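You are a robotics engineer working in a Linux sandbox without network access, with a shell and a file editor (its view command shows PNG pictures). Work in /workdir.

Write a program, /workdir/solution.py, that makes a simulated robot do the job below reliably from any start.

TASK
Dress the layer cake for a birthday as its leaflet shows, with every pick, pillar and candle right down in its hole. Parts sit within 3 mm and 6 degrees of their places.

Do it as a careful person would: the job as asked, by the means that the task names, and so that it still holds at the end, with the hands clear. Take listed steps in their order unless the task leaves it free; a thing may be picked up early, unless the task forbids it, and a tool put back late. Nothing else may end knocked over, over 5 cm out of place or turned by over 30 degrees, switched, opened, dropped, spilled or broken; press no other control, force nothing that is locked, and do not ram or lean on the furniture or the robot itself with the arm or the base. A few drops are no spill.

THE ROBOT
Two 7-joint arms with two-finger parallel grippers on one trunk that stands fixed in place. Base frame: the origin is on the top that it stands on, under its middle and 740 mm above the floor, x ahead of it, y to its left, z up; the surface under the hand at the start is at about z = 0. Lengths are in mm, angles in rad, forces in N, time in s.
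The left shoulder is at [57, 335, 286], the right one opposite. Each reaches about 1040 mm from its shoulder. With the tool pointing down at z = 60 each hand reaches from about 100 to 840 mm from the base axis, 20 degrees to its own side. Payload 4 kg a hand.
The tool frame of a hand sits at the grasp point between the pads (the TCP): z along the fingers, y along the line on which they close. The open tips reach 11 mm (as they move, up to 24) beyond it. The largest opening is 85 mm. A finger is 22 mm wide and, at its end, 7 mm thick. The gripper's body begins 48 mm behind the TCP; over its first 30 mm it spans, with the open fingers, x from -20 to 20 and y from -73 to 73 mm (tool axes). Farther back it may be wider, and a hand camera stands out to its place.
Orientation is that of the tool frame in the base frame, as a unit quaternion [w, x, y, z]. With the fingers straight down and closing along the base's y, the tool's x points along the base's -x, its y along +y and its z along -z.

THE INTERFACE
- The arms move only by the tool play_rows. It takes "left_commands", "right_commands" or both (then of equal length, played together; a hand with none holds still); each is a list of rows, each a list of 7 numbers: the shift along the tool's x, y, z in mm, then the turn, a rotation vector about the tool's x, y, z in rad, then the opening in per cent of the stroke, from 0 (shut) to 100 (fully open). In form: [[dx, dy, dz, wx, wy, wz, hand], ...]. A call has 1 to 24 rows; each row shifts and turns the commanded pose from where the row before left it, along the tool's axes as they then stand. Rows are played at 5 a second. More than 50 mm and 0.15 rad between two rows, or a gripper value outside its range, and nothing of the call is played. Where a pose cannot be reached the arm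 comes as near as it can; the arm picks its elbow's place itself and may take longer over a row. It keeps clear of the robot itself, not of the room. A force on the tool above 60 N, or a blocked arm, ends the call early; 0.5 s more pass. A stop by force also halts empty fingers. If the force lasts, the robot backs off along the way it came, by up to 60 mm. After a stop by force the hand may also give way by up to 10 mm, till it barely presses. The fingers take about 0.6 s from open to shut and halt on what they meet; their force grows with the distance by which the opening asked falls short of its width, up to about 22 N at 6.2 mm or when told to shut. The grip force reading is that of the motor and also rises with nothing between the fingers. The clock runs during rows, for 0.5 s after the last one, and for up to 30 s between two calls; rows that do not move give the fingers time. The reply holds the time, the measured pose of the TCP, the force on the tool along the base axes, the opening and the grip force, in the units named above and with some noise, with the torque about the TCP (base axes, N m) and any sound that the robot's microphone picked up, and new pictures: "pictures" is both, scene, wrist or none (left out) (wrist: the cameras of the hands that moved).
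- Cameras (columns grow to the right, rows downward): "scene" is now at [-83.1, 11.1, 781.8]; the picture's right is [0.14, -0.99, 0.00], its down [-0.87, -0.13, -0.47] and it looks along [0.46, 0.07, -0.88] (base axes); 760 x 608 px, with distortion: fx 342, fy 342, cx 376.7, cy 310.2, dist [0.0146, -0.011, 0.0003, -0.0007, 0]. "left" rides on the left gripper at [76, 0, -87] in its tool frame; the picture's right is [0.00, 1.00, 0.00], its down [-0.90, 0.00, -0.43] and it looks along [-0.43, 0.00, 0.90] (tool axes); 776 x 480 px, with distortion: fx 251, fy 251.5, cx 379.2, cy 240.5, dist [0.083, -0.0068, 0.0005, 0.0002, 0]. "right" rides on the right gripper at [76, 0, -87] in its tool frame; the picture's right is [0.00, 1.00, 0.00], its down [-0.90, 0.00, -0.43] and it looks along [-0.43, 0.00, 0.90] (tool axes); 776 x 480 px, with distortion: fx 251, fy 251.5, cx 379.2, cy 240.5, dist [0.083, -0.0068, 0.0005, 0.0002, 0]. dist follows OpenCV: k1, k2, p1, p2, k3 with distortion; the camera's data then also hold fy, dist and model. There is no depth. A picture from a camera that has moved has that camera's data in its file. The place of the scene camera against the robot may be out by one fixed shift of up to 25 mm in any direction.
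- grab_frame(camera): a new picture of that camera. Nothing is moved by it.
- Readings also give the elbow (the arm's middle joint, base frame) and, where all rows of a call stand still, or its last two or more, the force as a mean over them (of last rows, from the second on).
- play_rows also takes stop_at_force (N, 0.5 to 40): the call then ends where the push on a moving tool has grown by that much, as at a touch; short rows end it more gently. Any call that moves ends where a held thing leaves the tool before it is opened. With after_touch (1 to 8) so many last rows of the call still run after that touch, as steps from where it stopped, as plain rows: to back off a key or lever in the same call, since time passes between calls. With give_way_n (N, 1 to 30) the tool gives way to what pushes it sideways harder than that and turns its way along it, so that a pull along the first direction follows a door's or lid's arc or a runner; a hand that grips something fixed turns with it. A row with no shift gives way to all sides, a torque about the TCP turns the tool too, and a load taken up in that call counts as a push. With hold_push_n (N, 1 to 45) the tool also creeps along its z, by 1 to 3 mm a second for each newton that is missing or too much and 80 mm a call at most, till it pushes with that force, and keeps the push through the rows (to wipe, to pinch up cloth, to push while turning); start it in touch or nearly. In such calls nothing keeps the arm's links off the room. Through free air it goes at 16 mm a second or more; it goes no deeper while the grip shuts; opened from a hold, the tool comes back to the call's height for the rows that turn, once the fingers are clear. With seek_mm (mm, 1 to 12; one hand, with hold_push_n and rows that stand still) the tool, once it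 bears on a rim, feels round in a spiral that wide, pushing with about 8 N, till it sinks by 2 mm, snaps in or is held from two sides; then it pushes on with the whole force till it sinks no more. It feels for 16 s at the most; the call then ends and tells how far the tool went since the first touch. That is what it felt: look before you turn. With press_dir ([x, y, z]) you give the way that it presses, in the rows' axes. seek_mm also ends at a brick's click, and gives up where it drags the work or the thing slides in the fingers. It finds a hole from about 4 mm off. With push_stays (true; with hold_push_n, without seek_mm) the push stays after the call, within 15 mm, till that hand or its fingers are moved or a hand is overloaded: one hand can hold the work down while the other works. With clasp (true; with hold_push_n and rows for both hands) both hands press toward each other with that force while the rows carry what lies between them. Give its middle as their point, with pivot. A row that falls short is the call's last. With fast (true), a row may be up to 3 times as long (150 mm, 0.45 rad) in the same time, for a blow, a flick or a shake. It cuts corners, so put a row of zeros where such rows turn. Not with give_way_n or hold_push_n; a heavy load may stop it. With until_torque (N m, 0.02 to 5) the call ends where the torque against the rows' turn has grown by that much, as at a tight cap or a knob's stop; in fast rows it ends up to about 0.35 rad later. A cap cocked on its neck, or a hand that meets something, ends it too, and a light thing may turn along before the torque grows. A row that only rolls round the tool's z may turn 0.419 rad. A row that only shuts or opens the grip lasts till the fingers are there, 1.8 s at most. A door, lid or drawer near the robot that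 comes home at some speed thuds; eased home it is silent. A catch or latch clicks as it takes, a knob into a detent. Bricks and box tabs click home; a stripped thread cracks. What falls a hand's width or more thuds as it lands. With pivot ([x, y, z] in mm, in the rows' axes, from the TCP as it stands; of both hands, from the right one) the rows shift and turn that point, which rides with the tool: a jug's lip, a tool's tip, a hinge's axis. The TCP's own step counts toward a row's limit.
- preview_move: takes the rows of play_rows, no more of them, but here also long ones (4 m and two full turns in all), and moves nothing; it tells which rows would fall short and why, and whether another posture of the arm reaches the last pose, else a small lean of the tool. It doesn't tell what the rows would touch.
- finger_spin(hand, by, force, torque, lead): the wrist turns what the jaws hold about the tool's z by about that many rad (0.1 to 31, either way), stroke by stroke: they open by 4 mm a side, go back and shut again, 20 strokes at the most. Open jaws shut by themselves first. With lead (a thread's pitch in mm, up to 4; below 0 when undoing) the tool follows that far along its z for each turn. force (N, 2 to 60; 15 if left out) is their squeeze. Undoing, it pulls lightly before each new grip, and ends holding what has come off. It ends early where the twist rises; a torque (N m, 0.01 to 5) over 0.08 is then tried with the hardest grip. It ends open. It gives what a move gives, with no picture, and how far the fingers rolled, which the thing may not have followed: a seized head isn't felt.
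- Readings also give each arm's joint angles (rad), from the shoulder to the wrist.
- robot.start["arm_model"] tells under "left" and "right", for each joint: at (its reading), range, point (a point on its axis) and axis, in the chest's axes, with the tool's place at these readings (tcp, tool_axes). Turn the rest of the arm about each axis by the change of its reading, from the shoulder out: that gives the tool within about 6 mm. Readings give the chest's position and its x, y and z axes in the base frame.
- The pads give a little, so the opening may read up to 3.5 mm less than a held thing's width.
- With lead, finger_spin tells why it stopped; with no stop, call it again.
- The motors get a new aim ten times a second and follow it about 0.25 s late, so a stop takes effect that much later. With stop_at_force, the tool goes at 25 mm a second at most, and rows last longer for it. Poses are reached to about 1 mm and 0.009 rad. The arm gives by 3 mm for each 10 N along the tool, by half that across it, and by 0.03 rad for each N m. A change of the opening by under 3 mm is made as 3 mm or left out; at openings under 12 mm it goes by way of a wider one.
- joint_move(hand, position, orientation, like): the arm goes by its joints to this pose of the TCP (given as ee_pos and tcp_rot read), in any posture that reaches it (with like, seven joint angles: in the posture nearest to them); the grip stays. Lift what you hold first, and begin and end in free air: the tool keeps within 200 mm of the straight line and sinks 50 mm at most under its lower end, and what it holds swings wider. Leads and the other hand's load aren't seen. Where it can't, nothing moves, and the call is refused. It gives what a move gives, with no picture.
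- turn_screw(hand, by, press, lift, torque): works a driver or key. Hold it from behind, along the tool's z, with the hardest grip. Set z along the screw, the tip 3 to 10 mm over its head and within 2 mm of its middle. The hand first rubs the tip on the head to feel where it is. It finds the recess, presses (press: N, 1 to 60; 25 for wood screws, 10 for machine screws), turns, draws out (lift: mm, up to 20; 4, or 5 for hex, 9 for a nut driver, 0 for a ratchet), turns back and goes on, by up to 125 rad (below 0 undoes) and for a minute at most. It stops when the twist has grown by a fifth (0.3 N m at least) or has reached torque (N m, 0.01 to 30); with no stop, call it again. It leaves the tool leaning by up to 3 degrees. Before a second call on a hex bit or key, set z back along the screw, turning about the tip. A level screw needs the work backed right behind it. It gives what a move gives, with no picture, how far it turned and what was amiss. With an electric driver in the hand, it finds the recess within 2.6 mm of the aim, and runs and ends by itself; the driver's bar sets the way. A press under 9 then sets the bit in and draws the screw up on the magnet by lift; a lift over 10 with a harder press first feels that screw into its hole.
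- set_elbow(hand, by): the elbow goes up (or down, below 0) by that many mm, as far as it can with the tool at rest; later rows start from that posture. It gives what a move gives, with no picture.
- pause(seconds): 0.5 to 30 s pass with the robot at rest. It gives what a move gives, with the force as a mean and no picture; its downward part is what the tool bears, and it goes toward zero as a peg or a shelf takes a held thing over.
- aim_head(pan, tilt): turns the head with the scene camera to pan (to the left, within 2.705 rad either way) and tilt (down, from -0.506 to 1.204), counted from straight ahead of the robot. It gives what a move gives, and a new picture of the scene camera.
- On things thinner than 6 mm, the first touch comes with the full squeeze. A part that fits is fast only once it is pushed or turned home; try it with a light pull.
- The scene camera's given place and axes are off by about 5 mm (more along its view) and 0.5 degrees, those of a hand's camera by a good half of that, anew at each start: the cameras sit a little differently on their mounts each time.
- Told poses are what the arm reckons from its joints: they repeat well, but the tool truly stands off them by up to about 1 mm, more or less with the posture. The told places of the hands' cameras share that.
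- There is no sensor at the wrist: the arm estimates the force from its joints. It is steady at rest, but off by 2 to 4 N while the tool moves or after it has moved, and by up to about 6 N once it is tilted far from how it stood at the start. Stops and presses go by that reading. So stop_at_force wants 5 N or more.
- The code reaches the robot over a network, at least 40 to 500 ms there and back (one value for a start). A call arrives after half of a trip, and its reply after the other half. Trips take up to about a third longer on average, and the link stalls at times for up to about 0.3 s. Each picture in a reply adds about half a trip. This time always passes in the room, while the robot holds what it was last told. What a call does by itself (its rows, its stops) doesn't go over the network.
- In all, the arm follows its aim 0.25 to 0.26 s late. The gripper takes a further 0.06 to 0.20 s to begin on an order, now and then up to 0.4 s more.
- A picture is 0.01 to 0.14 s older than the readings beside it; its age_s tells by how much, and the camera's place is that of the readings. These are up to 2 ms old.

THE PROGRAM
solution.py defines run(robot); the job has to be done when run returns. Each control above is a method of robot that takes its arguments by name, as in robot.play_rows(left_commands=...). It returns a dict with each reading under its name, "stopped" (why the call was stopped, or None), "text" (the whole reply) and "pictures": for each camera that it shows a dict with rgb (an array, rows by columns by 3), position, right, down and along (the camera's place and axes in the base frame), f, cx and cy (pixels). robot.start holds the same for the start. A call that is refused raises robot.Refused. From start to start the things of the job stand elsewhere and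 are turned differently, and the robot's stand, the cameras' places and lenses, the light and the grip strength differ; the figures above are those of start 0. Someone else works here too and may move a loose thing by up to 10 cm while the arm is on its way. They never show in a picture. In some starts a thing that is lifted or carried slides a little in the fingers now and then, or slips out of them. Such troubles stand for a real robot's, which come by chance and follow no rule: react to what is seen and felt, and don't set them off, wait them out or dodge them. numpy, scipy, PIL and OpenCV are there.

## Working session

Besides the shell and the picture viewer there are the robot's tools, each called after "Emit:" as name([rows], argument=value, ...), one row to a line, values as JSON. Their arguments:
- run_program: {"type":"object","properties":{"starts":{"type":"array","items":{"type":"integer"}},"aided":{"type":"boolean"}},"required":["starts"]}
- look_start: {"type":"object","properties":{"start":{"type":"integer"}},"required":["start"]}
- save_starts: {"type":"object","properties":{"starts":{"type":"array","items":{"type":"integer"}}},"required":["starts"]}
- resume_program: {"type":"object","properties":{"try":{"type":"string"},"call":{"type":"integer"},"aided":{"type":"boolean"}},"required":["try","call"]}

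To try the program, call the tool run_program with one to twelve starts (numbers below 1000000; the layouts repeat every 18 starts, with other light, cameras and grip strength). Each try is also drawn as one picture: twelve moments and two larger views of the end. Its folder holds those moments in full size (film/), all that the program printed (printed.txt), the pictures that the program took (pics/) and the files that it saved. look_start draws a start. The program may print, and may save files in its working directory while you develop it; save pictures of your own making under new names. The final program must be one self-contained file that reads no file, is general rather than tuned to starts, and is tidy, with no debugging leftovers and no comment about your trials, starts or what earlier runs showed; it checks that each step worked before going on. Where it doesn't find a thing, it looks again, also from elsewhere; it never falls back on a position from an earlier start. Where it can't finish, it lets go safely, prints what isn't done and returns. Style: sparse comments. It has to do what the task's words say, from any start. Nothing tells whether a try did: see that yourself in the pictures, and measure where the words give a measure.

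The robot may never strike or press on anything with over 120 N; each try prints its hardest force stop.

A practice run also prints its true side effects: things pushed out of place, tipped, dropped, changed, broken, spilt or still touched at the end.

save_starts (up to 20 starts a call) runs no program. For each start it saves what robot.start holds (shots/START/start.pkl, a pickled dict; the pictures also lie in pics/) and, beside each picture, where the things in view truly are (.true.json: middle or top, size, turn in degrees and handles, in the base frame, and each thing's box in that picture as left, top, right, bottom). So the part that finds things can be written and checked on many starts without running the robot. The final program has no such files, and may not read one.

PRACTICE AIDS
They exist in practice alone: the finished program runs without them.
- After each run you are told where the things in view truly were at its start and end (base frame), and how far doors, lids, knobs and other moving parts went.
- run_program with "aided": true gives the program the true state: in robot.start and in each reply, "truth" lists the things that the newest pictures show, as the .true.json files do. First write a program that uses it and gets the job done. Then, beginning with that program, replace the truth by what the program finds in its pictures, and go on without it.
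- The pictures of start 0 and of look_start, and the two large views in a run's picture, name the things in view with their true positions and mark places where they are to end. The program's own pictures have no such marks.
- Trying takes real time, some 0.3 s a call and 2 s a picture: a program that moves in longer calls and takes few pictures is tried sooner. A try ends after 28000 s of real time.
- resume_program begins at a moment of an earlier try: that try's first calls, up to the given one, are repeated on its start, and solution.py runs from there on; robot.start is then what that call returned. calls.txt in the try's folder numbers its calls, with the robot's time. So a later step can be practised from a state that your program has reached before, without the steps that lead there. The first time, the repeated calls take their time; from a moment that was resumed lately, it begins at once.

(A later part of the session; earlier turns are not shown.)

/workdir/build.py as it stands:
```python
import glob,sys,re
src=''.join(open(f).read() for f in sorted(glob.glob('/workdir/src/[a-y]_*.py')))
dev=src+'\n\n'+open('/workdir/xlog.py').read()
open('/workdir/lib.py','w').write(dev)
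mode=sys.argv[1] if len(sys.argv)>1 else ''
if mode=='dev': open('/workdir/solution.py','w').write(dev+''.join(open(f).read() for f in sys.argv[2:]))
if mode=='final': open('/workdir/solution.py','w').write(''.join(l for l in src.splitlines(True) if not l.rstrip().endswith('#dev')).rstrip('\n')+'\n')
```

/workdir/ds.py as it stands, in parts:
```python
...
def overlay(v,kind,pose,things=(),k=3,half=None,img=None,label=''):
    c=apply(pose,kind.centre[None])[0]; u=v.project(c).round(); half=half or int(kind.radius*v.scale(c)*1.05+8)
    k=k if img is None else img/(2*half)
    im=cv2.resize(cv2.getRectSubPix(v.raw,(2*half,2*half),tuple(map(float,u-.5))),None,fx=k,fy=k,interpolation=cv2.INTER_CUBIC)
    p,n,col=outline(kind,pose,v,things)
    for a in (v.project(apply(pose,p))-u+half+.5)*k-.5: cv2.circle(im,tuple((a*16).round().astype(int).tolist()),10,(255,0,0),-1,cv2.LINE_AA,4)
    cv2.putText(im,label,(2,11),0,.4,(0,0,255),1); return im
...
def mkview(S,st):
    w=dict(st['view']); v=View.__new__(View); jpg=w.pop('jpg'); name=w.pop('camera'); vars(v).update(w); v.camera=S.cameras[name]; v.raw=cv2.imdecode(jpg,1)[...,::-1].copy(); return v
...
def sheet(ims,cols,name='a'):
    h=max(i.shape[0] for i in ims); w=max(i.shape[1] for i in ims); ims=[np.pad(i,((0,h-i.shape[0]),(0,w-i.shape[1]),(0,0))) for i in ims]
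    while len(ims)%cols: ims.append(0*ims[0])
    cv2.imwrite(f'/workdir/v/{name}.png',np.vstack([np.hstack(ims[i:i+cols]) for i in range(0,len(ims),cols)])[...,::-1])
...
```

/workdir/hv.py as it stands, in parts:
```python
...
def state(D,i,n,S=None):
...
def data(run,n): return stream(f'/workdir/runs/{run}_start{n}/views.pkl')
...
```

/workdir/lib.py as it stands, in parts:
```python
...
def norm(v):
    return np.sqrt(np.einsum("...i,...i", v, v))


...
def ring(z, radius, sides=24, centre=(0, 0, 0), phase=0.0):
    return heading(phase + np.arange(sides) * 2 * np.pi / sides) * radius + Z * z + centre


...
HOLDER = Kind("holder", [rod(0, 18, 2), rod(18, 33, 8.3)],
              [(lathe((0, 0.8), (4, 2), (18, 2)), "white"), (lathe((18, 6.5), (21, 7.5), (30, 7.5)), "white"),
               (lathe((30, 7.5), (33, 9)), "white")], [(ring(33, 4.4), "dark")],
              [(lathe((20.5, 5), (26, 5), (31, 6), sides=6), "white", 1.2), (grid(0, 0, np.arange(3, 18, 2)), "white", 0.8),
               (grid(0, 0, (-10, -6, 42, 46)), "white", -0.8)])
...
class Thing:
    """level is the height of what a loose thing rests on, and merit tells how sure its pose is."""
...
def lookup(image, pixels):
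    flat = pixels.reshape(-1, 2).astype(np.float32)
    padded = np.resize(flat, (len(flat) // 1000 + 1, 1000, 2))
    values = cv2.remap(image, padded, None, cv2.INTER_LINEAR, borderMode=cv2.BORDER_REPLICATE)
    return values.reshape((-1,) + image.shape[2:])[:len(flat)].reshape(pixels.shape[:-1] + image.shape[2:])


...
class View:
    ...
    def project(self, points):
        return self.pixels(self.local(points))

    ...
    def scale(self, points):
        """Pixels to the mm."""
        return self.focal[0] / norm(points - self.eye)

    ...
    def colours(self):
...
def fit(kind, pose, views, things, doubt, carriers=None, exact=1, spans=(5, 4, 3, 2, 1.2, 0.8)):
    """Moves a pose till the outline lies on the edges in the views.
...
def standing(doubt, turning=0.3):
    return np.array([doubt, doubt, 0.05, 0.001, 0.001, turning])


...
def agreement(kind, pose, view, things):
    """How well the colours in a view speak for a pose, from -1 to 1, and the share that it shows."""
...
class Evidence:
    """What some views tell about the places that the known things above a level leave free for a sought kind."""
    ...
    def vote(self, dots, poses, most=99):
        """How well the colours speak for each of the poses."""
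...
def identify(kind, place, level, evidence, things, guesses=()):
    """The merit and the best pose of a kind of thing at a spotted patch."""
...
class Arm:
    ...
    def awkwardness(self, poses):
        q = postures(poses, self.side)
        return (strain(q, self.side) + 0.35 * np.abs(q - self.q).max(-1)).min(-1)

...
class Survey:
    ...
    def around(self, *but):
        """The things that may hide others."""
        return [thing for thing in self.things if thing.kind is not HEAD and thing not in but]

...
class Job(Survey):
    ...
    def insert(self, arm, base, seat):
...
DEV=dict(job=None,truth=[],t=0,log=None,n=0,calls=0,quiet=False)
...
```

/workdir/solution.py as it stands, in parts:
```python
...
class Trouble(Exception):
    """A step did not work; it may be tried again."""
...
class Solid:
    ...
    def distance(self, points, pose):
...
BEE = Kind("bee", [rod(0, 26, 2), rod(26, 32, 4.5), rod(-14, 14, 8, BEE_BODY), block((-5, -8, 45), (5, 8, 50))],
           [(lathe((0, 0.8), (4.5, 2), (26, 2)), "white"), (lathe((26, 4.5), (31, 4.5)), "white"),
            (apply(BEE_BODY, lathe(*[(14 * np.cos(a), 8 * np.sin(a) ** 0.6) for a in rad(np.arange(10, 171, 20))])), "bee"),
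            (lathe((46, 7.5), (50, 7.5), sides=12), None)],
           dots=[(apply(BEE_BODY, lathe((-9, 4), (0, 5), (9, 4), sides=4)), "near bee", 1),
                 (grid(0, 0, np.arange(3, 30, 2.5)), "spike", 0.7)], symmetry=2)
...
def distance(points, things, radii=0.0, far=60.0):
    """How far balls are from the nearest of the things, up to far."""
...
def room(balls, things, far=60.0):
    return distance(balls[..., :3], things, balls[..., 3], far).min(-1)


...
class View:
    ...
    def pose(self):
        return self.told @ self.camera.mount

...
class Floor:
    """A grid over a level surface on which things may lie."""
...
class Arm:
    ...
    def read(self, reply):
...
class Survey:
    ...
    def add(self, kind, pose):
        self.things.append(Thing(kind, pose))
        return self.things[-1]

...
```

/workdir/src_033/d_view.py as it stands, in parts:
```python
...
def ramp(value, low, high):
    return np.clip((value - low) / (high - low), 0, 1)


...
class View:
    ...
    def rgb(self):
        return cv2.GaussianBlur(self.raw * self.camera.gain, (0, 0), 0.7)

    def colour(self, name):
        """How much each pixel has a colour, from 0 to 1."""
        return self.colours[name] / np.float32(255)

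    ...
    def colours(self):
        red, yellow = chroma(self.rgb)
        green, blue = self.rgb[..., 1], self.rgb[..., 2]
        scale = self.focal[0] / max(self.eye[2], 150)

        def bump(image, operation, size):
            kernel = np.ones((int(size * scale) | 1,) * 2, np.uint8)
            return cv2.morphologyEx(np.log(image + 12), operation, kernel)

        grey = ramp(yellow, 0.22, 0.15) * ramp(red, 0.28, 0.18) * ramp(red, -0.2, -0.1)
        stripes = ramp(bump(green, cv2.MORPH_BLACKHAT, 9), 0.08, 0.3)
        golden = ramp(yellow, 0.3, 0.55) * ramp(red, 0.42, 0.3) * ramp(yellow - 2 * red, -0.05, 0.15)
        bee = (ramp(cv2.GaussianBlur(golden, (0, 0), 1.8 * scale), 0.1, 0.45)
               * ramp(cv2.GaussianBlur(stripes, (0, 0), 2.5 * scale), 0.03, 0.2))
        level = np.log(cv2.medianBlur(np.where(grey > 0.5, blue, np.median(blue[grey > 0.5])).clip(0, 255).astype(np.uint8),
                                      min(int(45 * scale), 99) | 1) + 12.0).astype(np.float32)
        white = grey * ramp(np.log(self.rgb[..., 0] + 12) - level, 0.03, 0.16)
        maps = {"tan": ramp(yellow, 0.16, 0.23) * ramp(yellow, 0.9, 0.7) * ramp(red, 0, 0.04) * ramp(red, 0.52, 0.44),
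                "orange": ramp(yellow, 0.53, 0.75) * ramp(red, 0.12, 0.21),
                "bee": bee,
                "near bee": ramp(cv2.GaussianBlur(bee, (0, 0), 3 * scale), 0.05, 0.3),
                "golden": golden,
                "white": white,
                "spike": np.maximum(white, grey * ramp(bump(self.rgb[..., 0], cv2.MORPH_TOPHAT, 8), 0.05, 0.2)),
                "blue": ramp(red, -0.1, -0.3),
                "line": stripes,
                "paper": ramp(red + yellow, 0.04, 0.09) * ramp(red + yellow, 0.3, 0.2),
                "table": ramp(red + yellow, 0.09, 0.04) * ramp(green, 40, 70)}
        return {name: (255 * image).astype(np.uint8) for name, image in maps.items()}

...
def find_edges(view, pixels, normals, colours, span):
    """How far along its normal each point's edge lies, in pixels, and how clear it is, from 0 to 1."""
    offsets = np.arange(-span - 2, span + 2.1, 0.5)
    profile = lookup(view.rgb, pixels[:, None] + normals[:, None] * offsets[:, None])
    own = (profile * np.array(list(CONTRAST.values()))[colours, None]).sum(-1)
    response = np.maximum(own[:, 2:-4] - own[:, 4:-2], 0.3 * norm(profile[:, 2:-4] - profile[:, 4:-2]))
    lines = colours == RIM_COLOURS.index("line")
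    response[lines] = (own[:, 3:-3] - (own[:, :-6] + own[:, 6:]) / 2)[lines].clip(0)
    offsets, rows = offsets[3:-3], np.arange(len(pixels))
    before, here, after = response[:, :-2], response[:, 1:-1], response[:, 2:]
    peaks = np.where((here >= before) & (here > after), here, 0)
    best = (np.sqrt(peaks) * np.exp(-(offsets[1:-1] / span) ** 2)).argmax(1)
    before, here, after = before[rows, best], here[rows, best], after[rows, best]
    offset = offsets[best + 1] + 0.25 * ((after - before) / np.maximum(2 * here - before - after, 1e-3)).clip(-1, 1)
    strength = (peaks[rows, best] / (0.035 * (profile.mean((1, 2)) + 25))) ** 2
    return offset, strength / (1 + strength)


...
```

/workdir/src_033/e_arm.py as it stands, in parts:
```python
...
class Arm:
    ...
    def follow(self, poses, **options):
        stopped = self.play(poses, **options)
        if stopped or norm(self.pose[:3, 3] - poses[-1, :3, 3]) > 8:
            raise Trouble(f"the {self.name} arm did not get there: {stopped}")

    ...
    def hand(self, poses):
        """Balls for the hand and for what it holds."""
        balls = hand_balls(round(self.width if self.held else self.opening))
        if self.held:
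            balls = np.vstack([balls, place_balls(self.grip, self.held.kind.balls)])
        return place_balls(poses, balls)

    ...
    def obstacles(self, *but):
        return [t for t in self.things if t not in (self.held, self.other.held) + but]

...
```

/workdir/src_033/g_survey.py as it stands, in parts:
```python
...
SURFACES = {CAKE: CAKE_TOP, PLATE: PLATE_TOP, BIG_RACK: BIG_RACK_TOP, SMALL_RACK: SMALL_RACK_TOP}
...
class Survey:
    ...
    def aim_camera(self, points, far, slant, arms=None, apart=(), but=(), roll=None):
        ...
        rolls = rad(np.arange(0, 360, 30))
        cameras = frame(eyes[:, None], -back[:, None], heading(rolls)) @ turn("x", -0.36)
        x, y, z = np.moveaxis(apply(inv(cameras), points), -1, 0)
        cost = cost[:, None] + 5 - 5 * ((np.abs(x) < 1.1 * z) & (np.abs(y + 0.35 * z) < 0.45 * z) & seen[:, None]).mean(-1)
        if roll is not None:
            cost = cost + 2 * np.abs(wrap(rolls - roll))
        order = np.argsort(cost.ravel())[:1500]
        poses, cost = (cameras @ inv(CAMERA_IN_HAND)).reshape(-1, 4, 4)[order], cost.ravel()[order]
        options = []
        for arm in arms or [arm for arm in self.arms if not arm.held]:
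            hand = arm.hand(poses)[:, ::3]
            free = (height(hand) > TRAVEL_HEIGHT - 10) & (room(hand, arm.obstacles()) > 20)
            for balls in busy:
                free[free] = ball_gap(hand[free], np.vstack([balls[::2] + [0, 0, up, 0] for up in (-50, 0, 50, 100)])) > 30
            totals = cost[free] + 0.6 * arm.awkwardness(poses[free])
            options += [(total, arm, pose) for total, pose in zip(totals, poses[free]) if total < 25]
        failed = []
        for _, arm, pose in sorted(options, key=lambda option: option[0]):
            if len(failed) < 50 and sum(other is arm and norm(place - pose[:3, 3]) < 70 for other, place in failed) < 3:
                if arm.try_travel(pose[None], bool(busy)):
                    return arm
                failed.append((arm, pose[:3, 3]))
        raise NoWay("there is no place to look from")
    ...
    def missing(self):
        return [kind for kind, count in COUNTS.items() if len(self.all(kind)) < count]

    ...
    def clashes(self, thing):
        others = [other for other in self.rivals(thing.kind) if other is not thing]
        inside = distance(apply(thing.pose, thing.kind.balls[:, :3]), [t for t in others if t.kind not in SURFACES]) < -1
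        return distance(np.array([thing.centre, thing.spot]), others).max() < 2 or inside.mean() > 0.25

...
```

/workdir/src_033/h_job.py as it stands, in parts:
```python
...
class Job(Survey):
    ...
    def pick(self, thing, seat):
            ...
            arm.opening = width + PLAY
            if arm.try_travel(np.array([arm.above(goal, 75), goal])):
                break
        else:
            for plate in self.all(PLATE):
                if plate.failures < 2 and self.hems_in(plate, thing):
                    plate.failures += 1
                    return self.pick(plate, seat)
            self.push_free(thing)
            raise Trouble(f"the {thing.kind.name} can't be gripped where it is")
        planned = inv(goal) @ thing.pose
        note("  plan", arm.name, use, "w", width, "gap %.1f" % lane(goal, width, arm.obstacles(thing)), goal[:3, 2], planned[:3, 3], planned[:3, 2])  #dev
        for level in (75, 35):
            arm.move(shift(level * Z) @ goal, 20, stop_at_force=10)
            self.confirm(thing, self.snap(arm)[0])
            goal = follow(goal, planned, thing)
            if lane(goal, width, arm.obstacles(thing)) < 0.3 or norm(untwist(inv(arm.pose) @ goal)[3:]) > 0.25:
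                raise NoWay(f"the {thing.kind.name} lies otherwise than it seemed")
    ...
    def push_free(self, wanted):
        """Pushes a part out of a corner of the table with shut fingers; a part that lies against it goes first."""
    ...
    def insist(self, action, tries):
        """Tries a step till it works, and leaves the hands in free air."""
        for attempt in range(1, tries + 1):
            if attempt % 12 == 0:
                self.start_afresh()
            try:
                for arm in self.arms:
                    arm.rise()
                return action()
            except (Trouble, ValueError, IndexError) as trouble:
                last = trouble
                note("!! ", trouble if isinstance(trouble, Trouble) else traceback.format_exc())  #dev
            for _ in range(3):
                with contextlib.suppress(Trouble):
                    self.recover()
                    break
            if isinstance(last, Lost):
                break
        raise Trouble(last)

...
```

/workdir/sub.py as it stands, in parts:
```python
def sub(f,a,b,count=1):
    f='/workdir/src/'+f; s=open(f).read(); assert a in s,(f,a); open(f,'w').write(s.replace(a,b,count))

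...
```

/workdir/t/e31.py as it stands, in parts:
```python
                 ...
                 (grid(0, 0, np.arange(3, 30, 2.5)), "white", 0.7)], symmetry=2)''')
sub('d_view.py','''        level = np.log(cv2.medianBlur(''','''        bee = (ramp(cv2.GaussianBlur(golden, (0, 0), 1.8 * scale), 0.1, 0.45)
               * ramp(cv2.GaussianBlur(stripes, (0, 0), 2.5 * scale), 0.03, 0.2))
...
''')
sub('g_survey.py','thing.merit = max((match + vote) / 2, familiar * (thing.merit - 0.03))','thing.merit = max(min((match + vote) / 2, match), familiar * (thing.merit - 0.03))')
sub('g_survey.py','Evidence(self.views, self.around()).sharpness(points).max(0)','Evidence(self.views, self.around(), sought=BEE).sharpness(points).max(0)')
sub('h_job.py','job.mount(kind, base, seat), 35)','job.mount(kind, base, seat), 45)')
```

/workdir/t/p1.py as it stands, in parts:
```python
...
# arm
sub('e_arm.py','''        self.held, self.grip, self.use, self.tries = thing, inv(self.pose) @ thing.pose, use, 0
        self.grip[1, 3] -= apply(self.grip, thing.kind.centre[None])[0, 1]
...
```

```bash
cd /workdir && cat > t/x3.py <<'EOF'
import sys; sys.path.insert(0,'/workdir')
from hv import *
DEV['quiet']=True
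D=data('033',176); ims=[]
for i in (251,259,261,263,275,277,295,297,327,329,388,390,398,403,405,406):
    S=state(D,i,176); v=mkview(S,D[i]); c=np.array([435,-301,8.])
    S.things[:]=[t for t in S.things if not(t.kind is HOLDER and norm(t.centre-c)<20)]
    things=S.around(); E=Evidence([v],things,0,HOLDER)
    m,p=identify(HOLDER,np.array([436,-309,7.6]),0,E,things)
    if p is None: print(i,v.camera.name,'none'); continue
    _,match,count=fit(HOLDER,p,[v],things,standing(4)); vote=agreement(HOLDER,p,v,things)
    bg=np.median(lookup(v.raw,v.project(c*[1,1,0]+ring(0,32,12))),0)
    print(i,v.camera.name,'scale %.2f merit %.2f match %.2f n %d vote %.2f'%(v.scale(c),m,match,count,vote[0]),Thing(HOLDER,p).centre,p[:3,2],bg,v.camera.gain)
    u=v.project(c).round().astype(int); h=int(40*v.scale(c)); sl=np.s_[max(u[1]-h,0):u[1]+h,max(u[0]-h,0):u[0]+h]
    ims.append(np.vstack([overlay(v,HOLDER,p,things,half=h,img=180,label=str(i))[:180,:180],cv2.resize(np.dstack([v.colours['white'][sl]]*3),(180,180))]))
sheet(ims,8)
EOF
python build.py; python t/x3.py
```

```text
251 right none
259 right scale 1.29 merit 0.17 match 0.39 n 42 vote 0.07 [ 435.05 -300.28    7.6 ] [-0.16 -0.99  0.  ] [239.5 254.  254.5] [1.05 0.99 0.97]
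261 left scale 1.30 merit 0.43 match 0.76 n 49 vote 0.60 [ 435.77 -301.63    7.78] [-0.19 -0.98  0.03] [208.  217.5 226. ] [1.02 1.   0.98]
263 left scale 0.68 merit 0.49 match 0.68 n 35 vote 0.71 [ 435.84 -303.03    7.6 ] [-0.17 -0.99  0.  ] [213.5 222.5 230. ] [1.02 1.   0.98]
275 right scale 1.30 merit 0.18 match 0.40 n 45 vote 0.08 [ 434.97 -300.39    7.6 ] [-0.17 -0.99  0.  ] [233.5 252.5 253. ] [1.05 0.99 0.97]
277 right none
295 right scale 1.27 merit 0.20 match 0.46 n 49 vote 0.07 [ 435.23 -300.71    7.6 ] [-0.16 -0.99 -0.  ] [247.5 253.5 254.5] [1.05 0.99 0.97]
297 right none
327 right scale 1.10 merit 0.21 match 0.43 n 65 vote 0.08 [ 435.33 -299.17    7.6 ] [-0.18 -0.98 -0.  ] [240.  253.  253.5] [1.05 0.99 0.97]
329 left scale 1.28 merit 0.44 match 0.71 n 49 vote 0.74 [ 437.72 -300.18    7.6 ] [-0.1 -1.   0. ] [204.5 213.5 221.5] [1.02 1.   0.98]
388 right none
390 scene scale 0.40 merit 0.25 match 0.54 n 14 vote 0.47 [ 438.99 -299.98    7.6 ] [-0.01 -1.    0.  ] [181.5 188.5 195.5] [1.03 1.   0.97]
398 left scale 1.24 merit 0.56 match 0.81 n 40 vote 0.72 [ 433.98 -303.37    7.6 ] [-0.17 -0.99  0.  ] [188.  196.  204.5] [1.02 1.   0.98]
403 left scale 1.30 merit 0.68 match 0.89 n 48 vote 0.89 [ 434.68 -301.8     7.6 ] [-0.17 -0.99  0.  ] [193.5 201.5 210. ] [1.02 1.   0.98]
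405 right scale 1.23 merit 0.27 match 0.47 n 55 vote 0.22 [ 435.82 -299.35    7.6 ] [-0.16 -0.99 -0.  ] [229.5 250.  253. ] [1.05 0.99 0.97]
406 left scale 1.24 merit 0.41 match 0.66 n 48 vote 0.73 [ 437.16 -301.89    7.08] [-0.22 -0.97  0.12] [199. 208. 217.] [1.02 1.   0.98]
```

View /workdir/v/a.png

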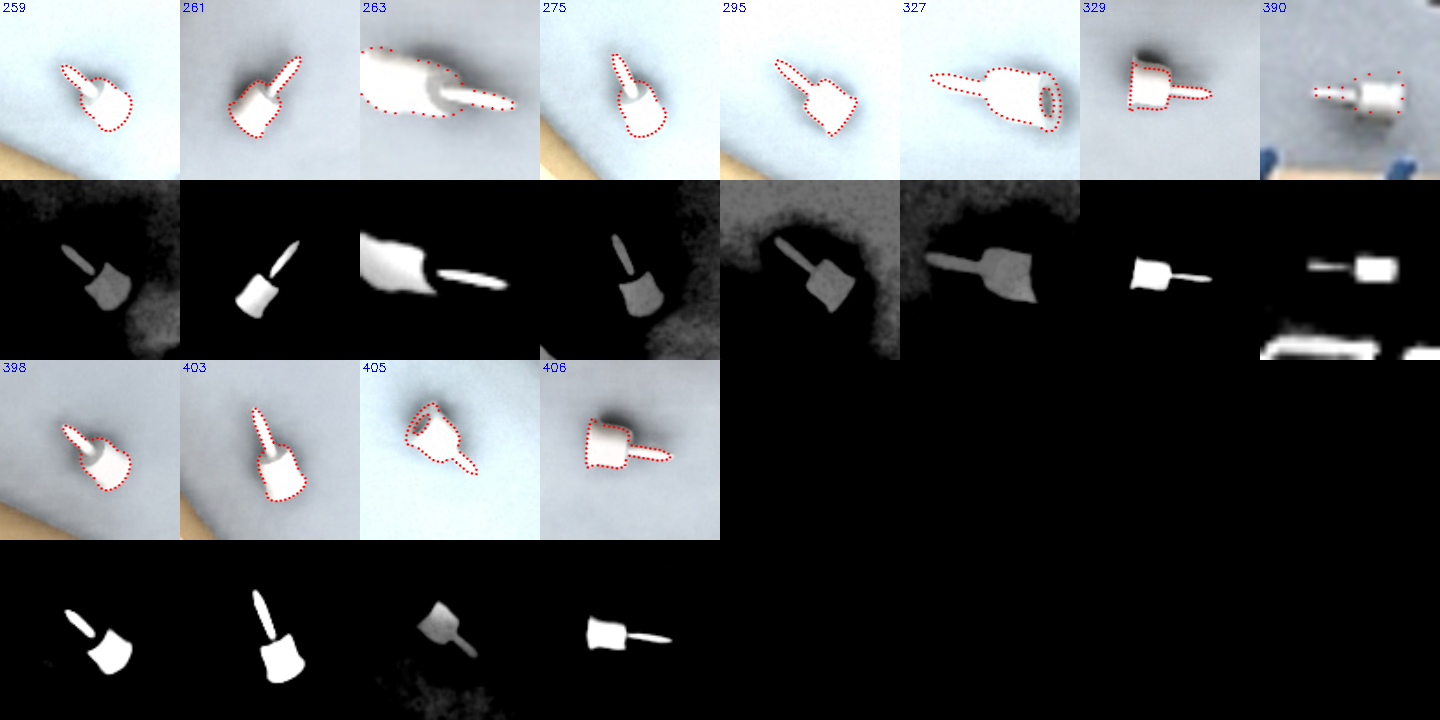

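```bash
cd /workdir && python - <<'EOF'
from sub import sub
sub('d_view.py','''        white = grey * ramp(np.log(self.rgb[..., 0] + 12) - level, 0.03, 0.16)
''','''        # Where the table is overexposed, a white part shows only by the shade around it.
        glare = ramp((np.exp(level) - 12) / self.camera.gain.min(), 238, 250)
        white = grey * ((1 - glare) * ramp(np.log(self.rgb[..., 0] + 12) - level, 0.03, 0.16)
                        + glare * ramp(bump(self.rgb.max(-1), cv2.MORPH_TOPHAT, 26), 0.025, 0.07))
''')
sub('d_view.py','''    strength = (peaks[rows, best] / (0.035 * (profile.mean((1, 2)) + 25))) ** 2
''','''    light = profile.mean((1, 2))
    strength = (peaks[rows, best] / ((light + 25) * (0.035 - 0.018 * ramp(light, 230, 248)))) ** 2
''')
EOF
python build.py; python t/x3.py
```

```text
251 right scale 1.02 merit 0.22 match 0.31 n 24 vote 0.51 [ 432.53 -307.71   16.5 ] [ 0.  0. -1.] [254.  254.5 255. ] [1.05 0.99 0.97]
259 right scale 1.29 merit 0.42 match 0.44 n 42 vote 0.77 [ 435.   -300.35    7.6 ] [-0.17 -0.99  0.  ] [239.5 254.  254.5] [1.05 0.99 0.97]
261 left scale 1.30 merit 0.44 match 0.76 n 50 vote 0.61 [ 435.74 -301.48    8.  ] [-0.17 -0.99 -0.02] [208.  217.5 226. ] [1.02 1.   0.98]
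263 left scale 0.68 merit 0.49 match 0.70 n 35 vote 0.71 [ 435.85 -303.01    7.6 ] [-0.17 -0.99  0.  ] [213.5 222.5 230. ] [1.02 1.   0.98]
275 right scale 1.30 merit 0.44 match 0.44 n 45 vote 0.93 [ 434.93 -301.      7.6 ] [-0.18 -0.98  0.  ] [233.5 252.5 253. ] [1.05 0.99 0.97]
277 right scale 0.86 merit 0.19 match 0.23 n 30 vote 0.38 [ 426.63 -296.63    7.6 ] [ 0.4  -0.92 -0.  ] [252.5 254.  254. ] [1.05 0.99 0.97]
295 right scale 1.27 merit 0.50 match 0.51 n 49 vote 0.98 [ 435.29 -300.7     7.6 ] [-0.17 -0.99 -0.  ] [247.5 253.5 254.5] [1.05 0.99 0.97]
297 right scale 0.55 merit 0.14 match 0.40 n 14 vote 0.65 [ 437.48 -318.67    7.6 ] [-0.45  0.89  0.  ] [248.5 254.5 254. ] [1.05 0.99 0.97]
327 right scale 1.10 merit 0.50 match 0.48 n 65 vote 0.88 [ 435.25 -299.12    7.6 ] [-0.18 -0.98 -0.  ] [240.  253.  253.5] [1.05 0.99 0.97]
329 left scale 1.28 merit 0.44 match 0.72 n 51 vote 0.62 [ 436.38 -300.14    7.76] [-0.16 -0.99 -0.04] [204.5 213.5 221.5] [1.02 1.   0.98]
388 right scale 1.27 merit 0.33 match 0.33 n 45 vote 0.98 [ 434.92 -300.6     7.6 ] [-0.14 -0.99  0.  ] [252.5 254.5 254.5] [1.05 0.99 0.97]
390 scene scale 0.40 merit 0.25 match 0.54 n 14 vote 0.47 [ 438.99 -299.98    7.6 ] [-0.01 -1.    0.  ] [181.5 188.5 195.5] [1.03 1.   0.97]
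398 left scale 1.24 merit 0.56 match 0.81 n 40 vote 0.72 [ 433.98 -303.36    7.6 ] [-0.17 -0.99  0.  ] [188.  196.  204.5] [1.02 1.   0.98]
403 left scale 1.30 merit 0.68 match 0.89 n 48 vote 0.89 [ 434.68 -301.8     7.6 ] [-0.17 -0.99  0.  ] [193.5 201.5 210. ] [1.02 1.   0.98]
405 right scale 1.23 merit 0.53 match 0.53 n 55 vote 0.80 [ 435.88 -299.29    7.6 ] [-0.15 -0.99 -0.  ] [229.5 250.  253. ] [1.05 0.99 0.97]
406 left scale 1.24 merit 0.40 match 0.43 n 47 vote 0.68 [ 438.43 -301.28    7.6 ] [-0.03 -1.    0.  ] [199. 208. 217.] [1.02 1.   0.98]
```

View /workdir/v/a.png

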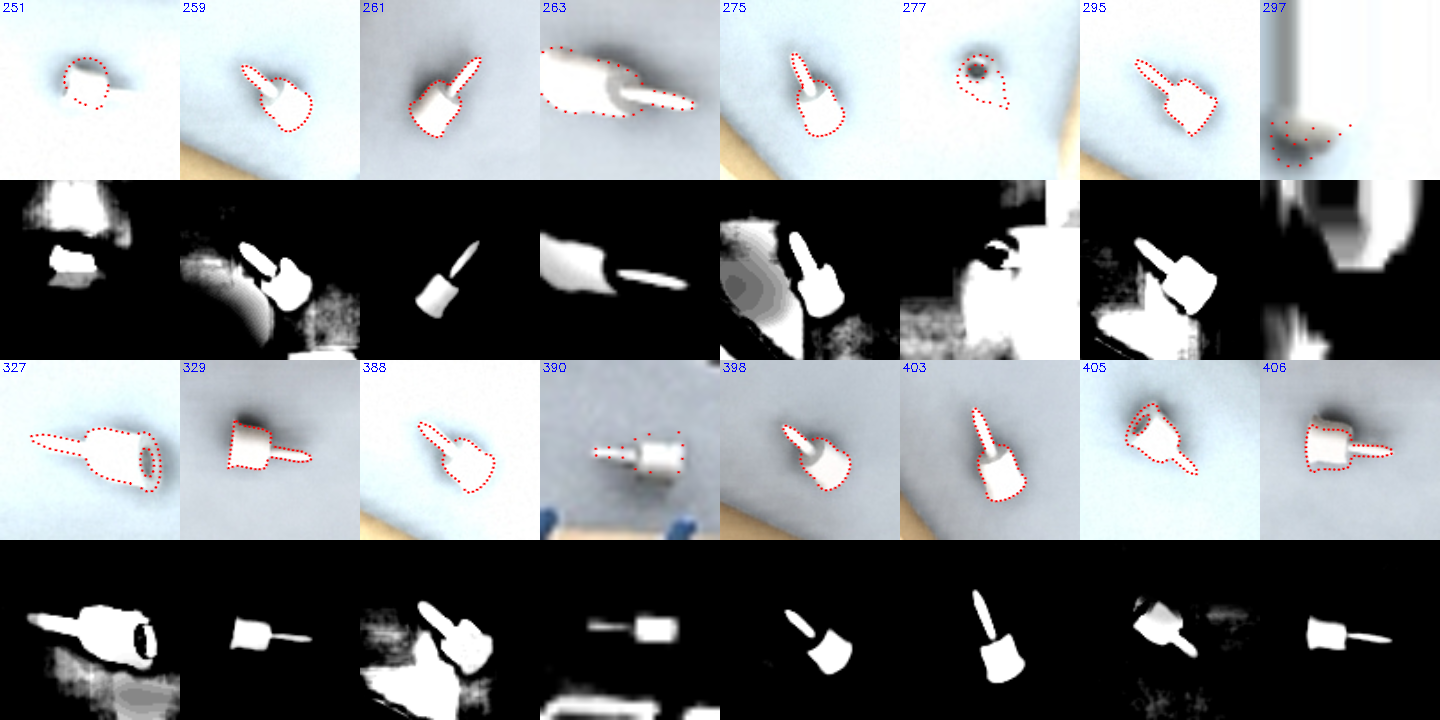

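```bash
cd /workdir && python - <<'EOF'
from sub import sub
sub('d_view.py','cv2.MORPH_TOPHAT, 26), 0.025, 0.07))','cv2.MORPH_TOPHAT, 20), 0.03, 0.075))')
sub('d_view.py','''                "white": white,
''','''                "white": white,
                "glare": glare,
''')
sub('g_survey.py','''        options = []
        for arm in arms or''','''        dazzled = [view.camera.name for view in apart if lookup(view.colour("glare"), view.project(points[:1]))[0] > 0.5]
        options = []
        for arm in arms or''')
sub('g_survey.py','''cost[free] + 0.6 * arm.awkwardness(poses[free])''','''cost[free] + 0.6 * arm.awkwardness(poses[free]) + 2 * dazzled.count(arm.name)''')
EOF
python build.py; python t/x3.py | cut -c1-100
```

```text
251 right scale 1.02 merit 0.20 match 0.24 n 36 vote 0.34 [ 430.24 -311.53    7.6 ] [ 0.73  0.68 -0.
259 right scale 1.29 merit 0.42 match 0.44 n 42 vote 0.85 [ 435.   -300.35    7.6 ] [-0.17 -0.99  0.
261 left scale 1.30 merit 0.44 match 0.76 n 50 vote 0.61 [ 435.74 -301.48    8.  ] [-0.17 -0.99 -0.0
263 left scale 0.68 merit 0.49 match 0.70 n 35 vote 0.71 [ 435.85 -303.01    7.6 ] [-0.17 -0.99  0. 
275 right scale 1.30 merit 0.44 match 0.44 n 45 vote 0.96 [ 434.93 -301.      7.6 ] [-0.18 -0.98  0.
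277 right scale 0.86 merit 0.12 match 0.15 n 31 vote 0.20 [ 419.88 -305.09    7.6 ] [1.   0.02 0.  ]
295 right scale 1.27 merit 0.50 match 0.51 n 49 vote 0.98 [ 435.29 -300.7     7.6 ] [-0.17 -0.99 -0.
297 right scale 0.55 merit 0.10 match 0.52 n 9 vote 0.89 [ 448.12 -313.79    7.6 ] [-0.95  0.32  0. 
327 right scale 1.10 merit 0.50 match 0.48 n 65 vote 0.87 [ 435.25 -299.12    7.6 ] [-0.18 -0.98 -0.
329 left scale 1.28 merit 0.44 match 0.72 n 51 vote 0.62 [ 436.38 -300.14    7.76] [-0.16 -0.99 -0.0
388 right scale 1.27 merit 0.33 match 0.33 n 45 vote 0.95 [ 434.92 -300.6     7.6 ] [-0.14 -0.99  0.
390 scene scale 0.40 merit 0.25 match 0.54 n 14 vote 0.47 [ 438.99 -299.98    7.6 ] [-0.01 -1.    0.
398 left scale 1.24 merit 0.56 match 0.81 n 40 vote 0.72 [ 433.98 -303.36    7.6 ] [-0.17 -0.99  0. 
403 left scale 1.30 merit 0.68 match 0.89 n 48 vote 0.89 [ 434.68 -301.8     7.6 ] [-0.17 -0.99  0. 
405 right scale 1.23 merit 0.52 match 0.53 n 55 vote 0.79 [ 435.88 -299.29    7.6 ] [-0.15 -0.99 -0.
406 left scale 1.24 merit 0.40 match 0.43 n 47 vote 0.68 [ 438.43 -301.28    7.6 ] [-0.03 -1.    0. 
```

View /workdir/v/a.png

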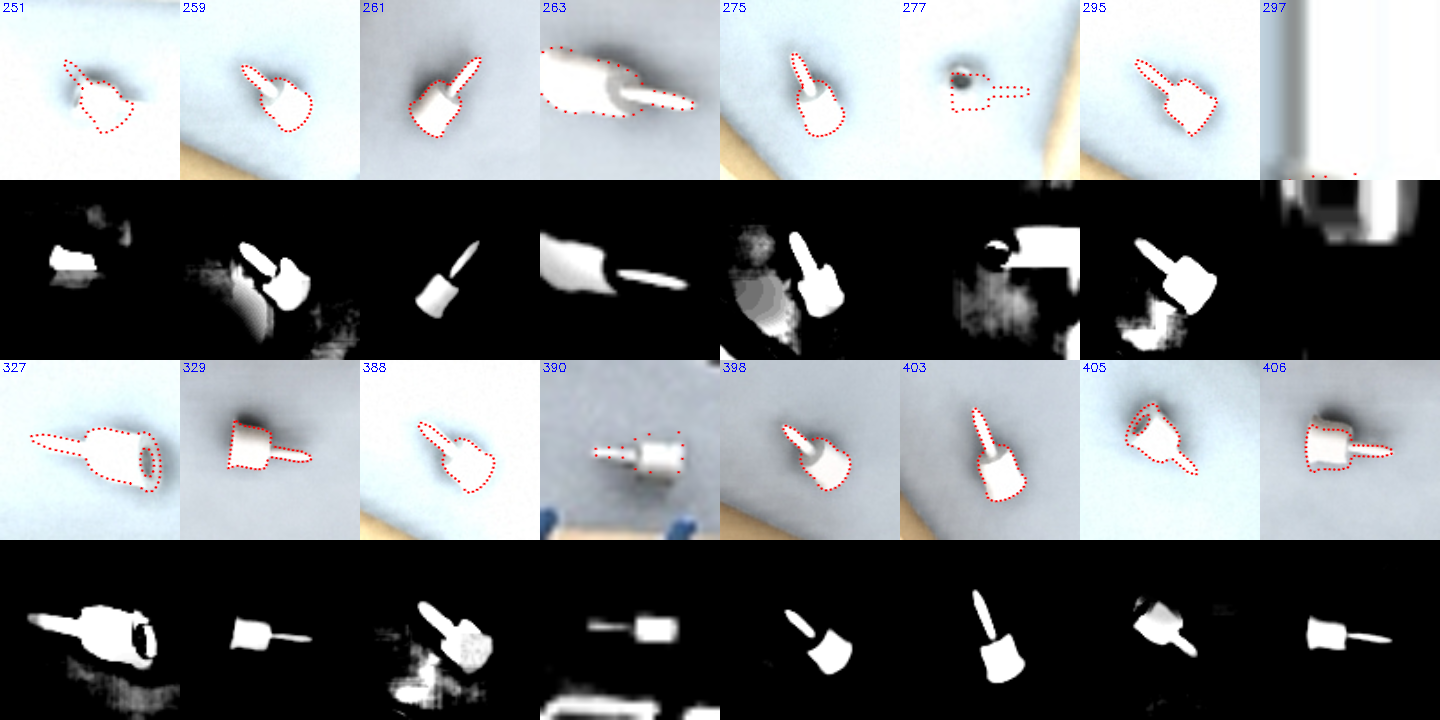

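```bash
cd /workdir && cat src/a_math.py src/b_kin.py | head -150; python build.py final && wc solution.py && awk 'length>128' solution.py | wc -l && awk 'length>132 {print FILENAME": "FNR": "length}' solution.py; grep -n -E 'note\(|truth\(|record\(|watch\(|surveyed|traceback|#dev|open\(|change\(' solution.py; python - <<'EOF'
import ast,builtins
src=open('/workdir/solution.py').read(); t=ast.parse(src)
names=[n.id for n in ast.walk(t) if isinstance(n,ast.Name) and isinstance(n.ctx,ast.Load)]+[n.attr for n in ast.walk(t) if isinstance(n,ast.Attribute) and isinstance(n.ctx,ast.Load)]
defs=set()
for n in ast.walk(t):
    if isinstance(n,(ast.FunctionDef,ast.ClassDef)): defs.add(n.name)
    if isinstance(n,ast.Name) and isinstance(n.ctx,ast.Store): defs.add(n.id)
    if isinstance(n,ast.Attribute) and isinstance(n.ctx,ast.Store): defs.add(n.attr)
    if isinstance(n,ast.arg): defs.add(n.arg)
    if isinstance(n,ast.alias): defs.add((n.asname or n.name).split('.')[0])
    if isinstance(n,ast.ExceptHandler) and n.name: defs.add(n.name)
print('unused',sorted(d for d in defs if d not in names))
print('undefined',sorted({n.id for n in ast.walk(t) if isinstance(n,ast.Name)}-defs-set(dir(builtins))))
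EOF
```

```text
"""Dresses the layer cake: bees, pillars, plate, hexagon cakes, hive, holders, candles.

Lengths are in mm and angles in rad. A pose is a 4 x 4 matrix in the base frame.
"""
import collections
import contextlib
import functools
import itertools

import cv2
import numpy as np
from scipy import ndimage
from scipy.optimize import least_squares
from scipy.spatial.transform import Rotation

X, Y, Z = np.eye(3)
inv = np.linalg.inv
rad = np.radians


class Trouble(Exception):
    """A step did not work; it may be tried again."""


class NoWay(Trouble):
    """A move was not begun, since no safe way was found."""


class Lost(Trouble):
    """A part is nowhere to be found; to try again is of no use."""


# ---------------------------------------------------------------- geometry

def norm(v):
    return np.sqrt(np.einsum("...i,...i", v, v))


def unit(v):
    return v / np.maximum(norm(v), 1e-9)[..., None]


def stack(*columns):
    return np.stack(np.broadcast_arrays(*columns), -1).astype(float)


def combos(*axes):
    return [a.ravel() for a in np.meshgrid(*axes, indexing="ij")]


def shift(v):
    v = np.asarray(v, float)
    pose = np.zeros(v.shape[:-1] + (4, 4)) + np.eye(4)
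    pose[..., :3, 3] = v
    return pose


def turn(axis, angle):
    i, j = {"x": (1, 2), "y": (2, 0), "z": (0, 1)}[axis]
    pose = np.zeros(np.shape(angle) + (4, 4)) + np.eye(4)
    pose[..., i, i] = pose[..., j, j] = np.cos(angle)
    pose[..., j, i] = np.sin(angle)
    pose[..., i, j] = -pose[..., j, i]
    return pose


def frame(origin, z, x):
    origin, z, x = np.broadcast_arrays(origin, unit(np.asarray(z, float)), x)
    x = unit(x - z * np.sum(x * z, -1, keepdims=True))
    pose = shift(origin)
    pose[..., :3, :3] = np.stack([x, np.cross(z, x), z], -1)
    return pose


def upright(x, y, z, yaw):
    return shift(stack(x, y, z)) @ turn("z", yaw)


def heading(angle):
    return stack(np.cos(angle), np.sin(angle), 0)


def yaw_of(pose):
    return np.arctan2(pose[..., 1, 0], pose[..., 0, 0])


def wrap(angle, period=2 * np.pi):
    return (angle + period / 2) % period - period / 2


def apply(pose, points):
    return points @ np.swapaxes(pose[..., :3, :3], -1, -2) + pose[..., None, :3, 3]


def twist(step):
    """The pose of a shift and a rotation vector."""
    pose = shift(step[..., :3])
    pose[..., :3, :3] = Rotation.from_rotvec(step[..., 3:]).as_matrix()
    return pose


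def untwist(pose):
    return np.concatenate([pose[..., :3, 3], Rotation.from_matrix(pose[..., :3, :3]).as_rotvec()], -1)


def line(start, end, step=40.0):
    """Poses on the straight way from start to end, without start."""
    change = untwist(inv(start) @ end)
    count = int(max(norm(change[:3]) / step, norm(change[3:]) / min(0.13, step / 150))) + 1
    return start @ twist(change * np.arange(1, count + 1)[:, None] / count)


def polyline(poses, step=40.0):
    return np.concatenate([line(a, b, step) for a, b in zip(poses, poses[1:])])


# ---------------------------------------------------------------- the arms' kinematics and bulk

UPPER_ARM, FOREARM, WRIST = 420.8, 314.4, 309.5
JOINT_LOW = np.array([-3.054, -2.199, -3.054, 0.2, -3.054, -2.042, -3.054])
JOINT_HIGH = np.array([2.2, 2.199, 3.054, 2.531, 3.054, 2.042, 3.054])
SWIVELS = np.linspace(-0.6, 1.6, 12)
STROKE = 85.0


def shoulder(side):
    return np.array([60, 330 * side, 285.7])


def links(q, side):
    """The frame of each joint, then that of the tool."""
    frames = [shift(shoulder(side)) @ turn("z", -side * q[..., 0])]
    for offset, axis, angle in (((0, 11.75 * side, 0), "y", q[..., 1]),
                                ((0, 0, 0), "z", side * q[..., 2]),
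                                ((0, -12.75 * side, UPPER_ARM), "y", q[..., 3]),
                                ((0, 0, FOREARM), "z", side * q[..., 4]),
                                ((0, 0, 0), "y", q[..., 5]),
                                ((0, 0, WRIST), "z", side * q[..., 6] + np.pi)):
        step = turn(axis, angle)
        step[..., :3, 3] = offset
        frames.append(frames[-1] @ step)
    return frames


def pull(q, side, goal):
    """The least change of the joints that takes the tool to a nearby goal, as in the arm's rows."""
    for _ in range(2):
        frames = np.stack(links(q, side), -3)
        tool = frames[..., -1, :, :]
        axes = frames[..., :3, 2] * (side * np.array([-1, 0, 1, 0, 1, 0, 1]))[:, None]
  2223  14484 116825 solution.py
4
solution.py: 1638: 136
solution.py: 2110: 133
unused ['_', 'run']
undefined []
```

```bash
cd /workdir && ls runs/033_start165; sed -n 873,878p runs/033_start165/calls.txt | cut -c1-260; grep -c thud runs/033_start165/calls.txt; awk 'length>128 {print FNR": "$0}' solution.py
```

```text
calls.pkl
calls.txt
film
film.png
log.txt
pics
printed.txt
solution.py
views.pkl
873 1345.8 s play_rows
874 1346.6 s play_rows
875 1349.3 s play_rows
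876 1350.6 s play_rows
877 1351.4 s play_rows
878 1356.0 s play_rows
0
1638:             floor = Floor(support.pose[2, 3] + SURFACES[support.kind], lambda cells: distance(cells - Z, [support]) < 6 * (kind is BEE))
1675:                 if lead.merit > 0.36 + 0.15 * doubts - 0.06 * expected and lead.kind in self.missing() and not self.clashes(thing):
1690:         weight = np.append(weight, [600 * (lead.strength + lead.merit) ** 2 + 3000 * ramp(lead.merit, 0.22, 0.3) for lead in leads])
2110:         costs = costs[:, None] + np.array([arm.awkwardness(row) + 50 * (room(arm.hand(row), arm.obstacles()) < 15) for row in poses])
```

```bash
cd /workdir && python - <<'EOF'
from sub import sub
sub('g_survey.py','''            floor = Floor(support.pose[2, 3] + SURFACES[support.kind], lambda cells: distance(cells - Z, [support]) < 6 * (kind is BEE))
''','''            floor = Floor(support.pose[2, 3] + SURFACES[support.kind],
                          lambda cells: distance(cells - Z, [support]) < 6 * (kind is BEE))
''')
sub('g_survey.py','''                if lead.merit > 0.36 + 0.15 * doubts - 0.06 * expected and lead.kind in self.missing() and not self.clashes(thing):
''','''                likely = lead.merit > 0.36 + 0.15 * doubts - 0.06 * expected
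                if likely and lead.kind in self.missing() and not self.clashes(thing):
''')
sub('g_survey.py','''        weight = np.append(weight, [600 * (lead.strength + lead.merit) ** 2 + 3000 * ramp(lead.merit, 0.22, 0.3) for lead in leads])
''','''        weight = np.append(weight, [600 * (lead.strength + lead.merit) ** 2 + 3000 * ramp(lead.merit, 0.22, 0.3)
                                    for lead in leads])
''')
sub('h_job.py','''        costs = costs[:, None] + np.array([arm.awkwardness(row) + 50 * (room(arm.hand(row), arm.obstacles()) < 15) for row in poses])
''','''        costs = costs[:, None] + np.array([arm.awkwardness(row) + 50 * (room(arm.hand(row), arm.obstacles()) < 15)
                                           for row in poses])
''')
sub('h_job.py','''                last = trouble
''','''                last = trouble
                print(f"Held up: {trouble}.")
''')
sub('h_job.py','''            self.push_free(thing)
            raise Trouble(f"the {thing.kind.name} can't be gripped where it is")''','''            self.push_free(thing)
            raise Trouble(f"the {thing.kind.name} had to be pushed free")''')
sub('e_arm.py','''did not get there: {stopped}")''','''did not get there: {str(stopped).split(';')[0]}")''')
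EOF
python build.py final && python -c "import solution" && cp solution.py final_034.py && cp -r src src_034; cat t/at.py | head -30
```

```text
"""python t/at.py RUN N x,y,z [count] [mm] [first last] -> best views of a place"""
import sys; sys.path.insert(0,'/workdir')
from hv import *
def best(run,n,p,count=5,mm=60,lo=0,hi=None,D=None):
    D=D or data(run,n); p=np.array(p,float); sc=[]; S=state(D,0,n)
    for i in range(lo,hi or len(D)):
        w=D[i]['view']; told=w['told']; loc=(p-told[:3,3])@told[:3,:3]
        if loc[2]>30 and abs(loc[0]/loc[2])<1.2 and abs(loc[1]/loc[2])<.8: sc.append((w['focal'][0]/norm(loc),i,unit(told[:3,3]-p)))
    sc.sort(key=lambda x:-x[0]); got=[]
    for s,i,d in sc:
        if len(got)<count and all(norm(d-e)>.25 for _,e in got): got.append((i,d))
    return [crop(D,i,n,p,mm,draw=False) for i,_ in sorted(got,key=lambda x:x[0])]
if __name__=='__main__':
    a=sys.argv; sheet(best(a[1],int(a[2]),eval(a[3]),*map(int,a[4:])),5)
```

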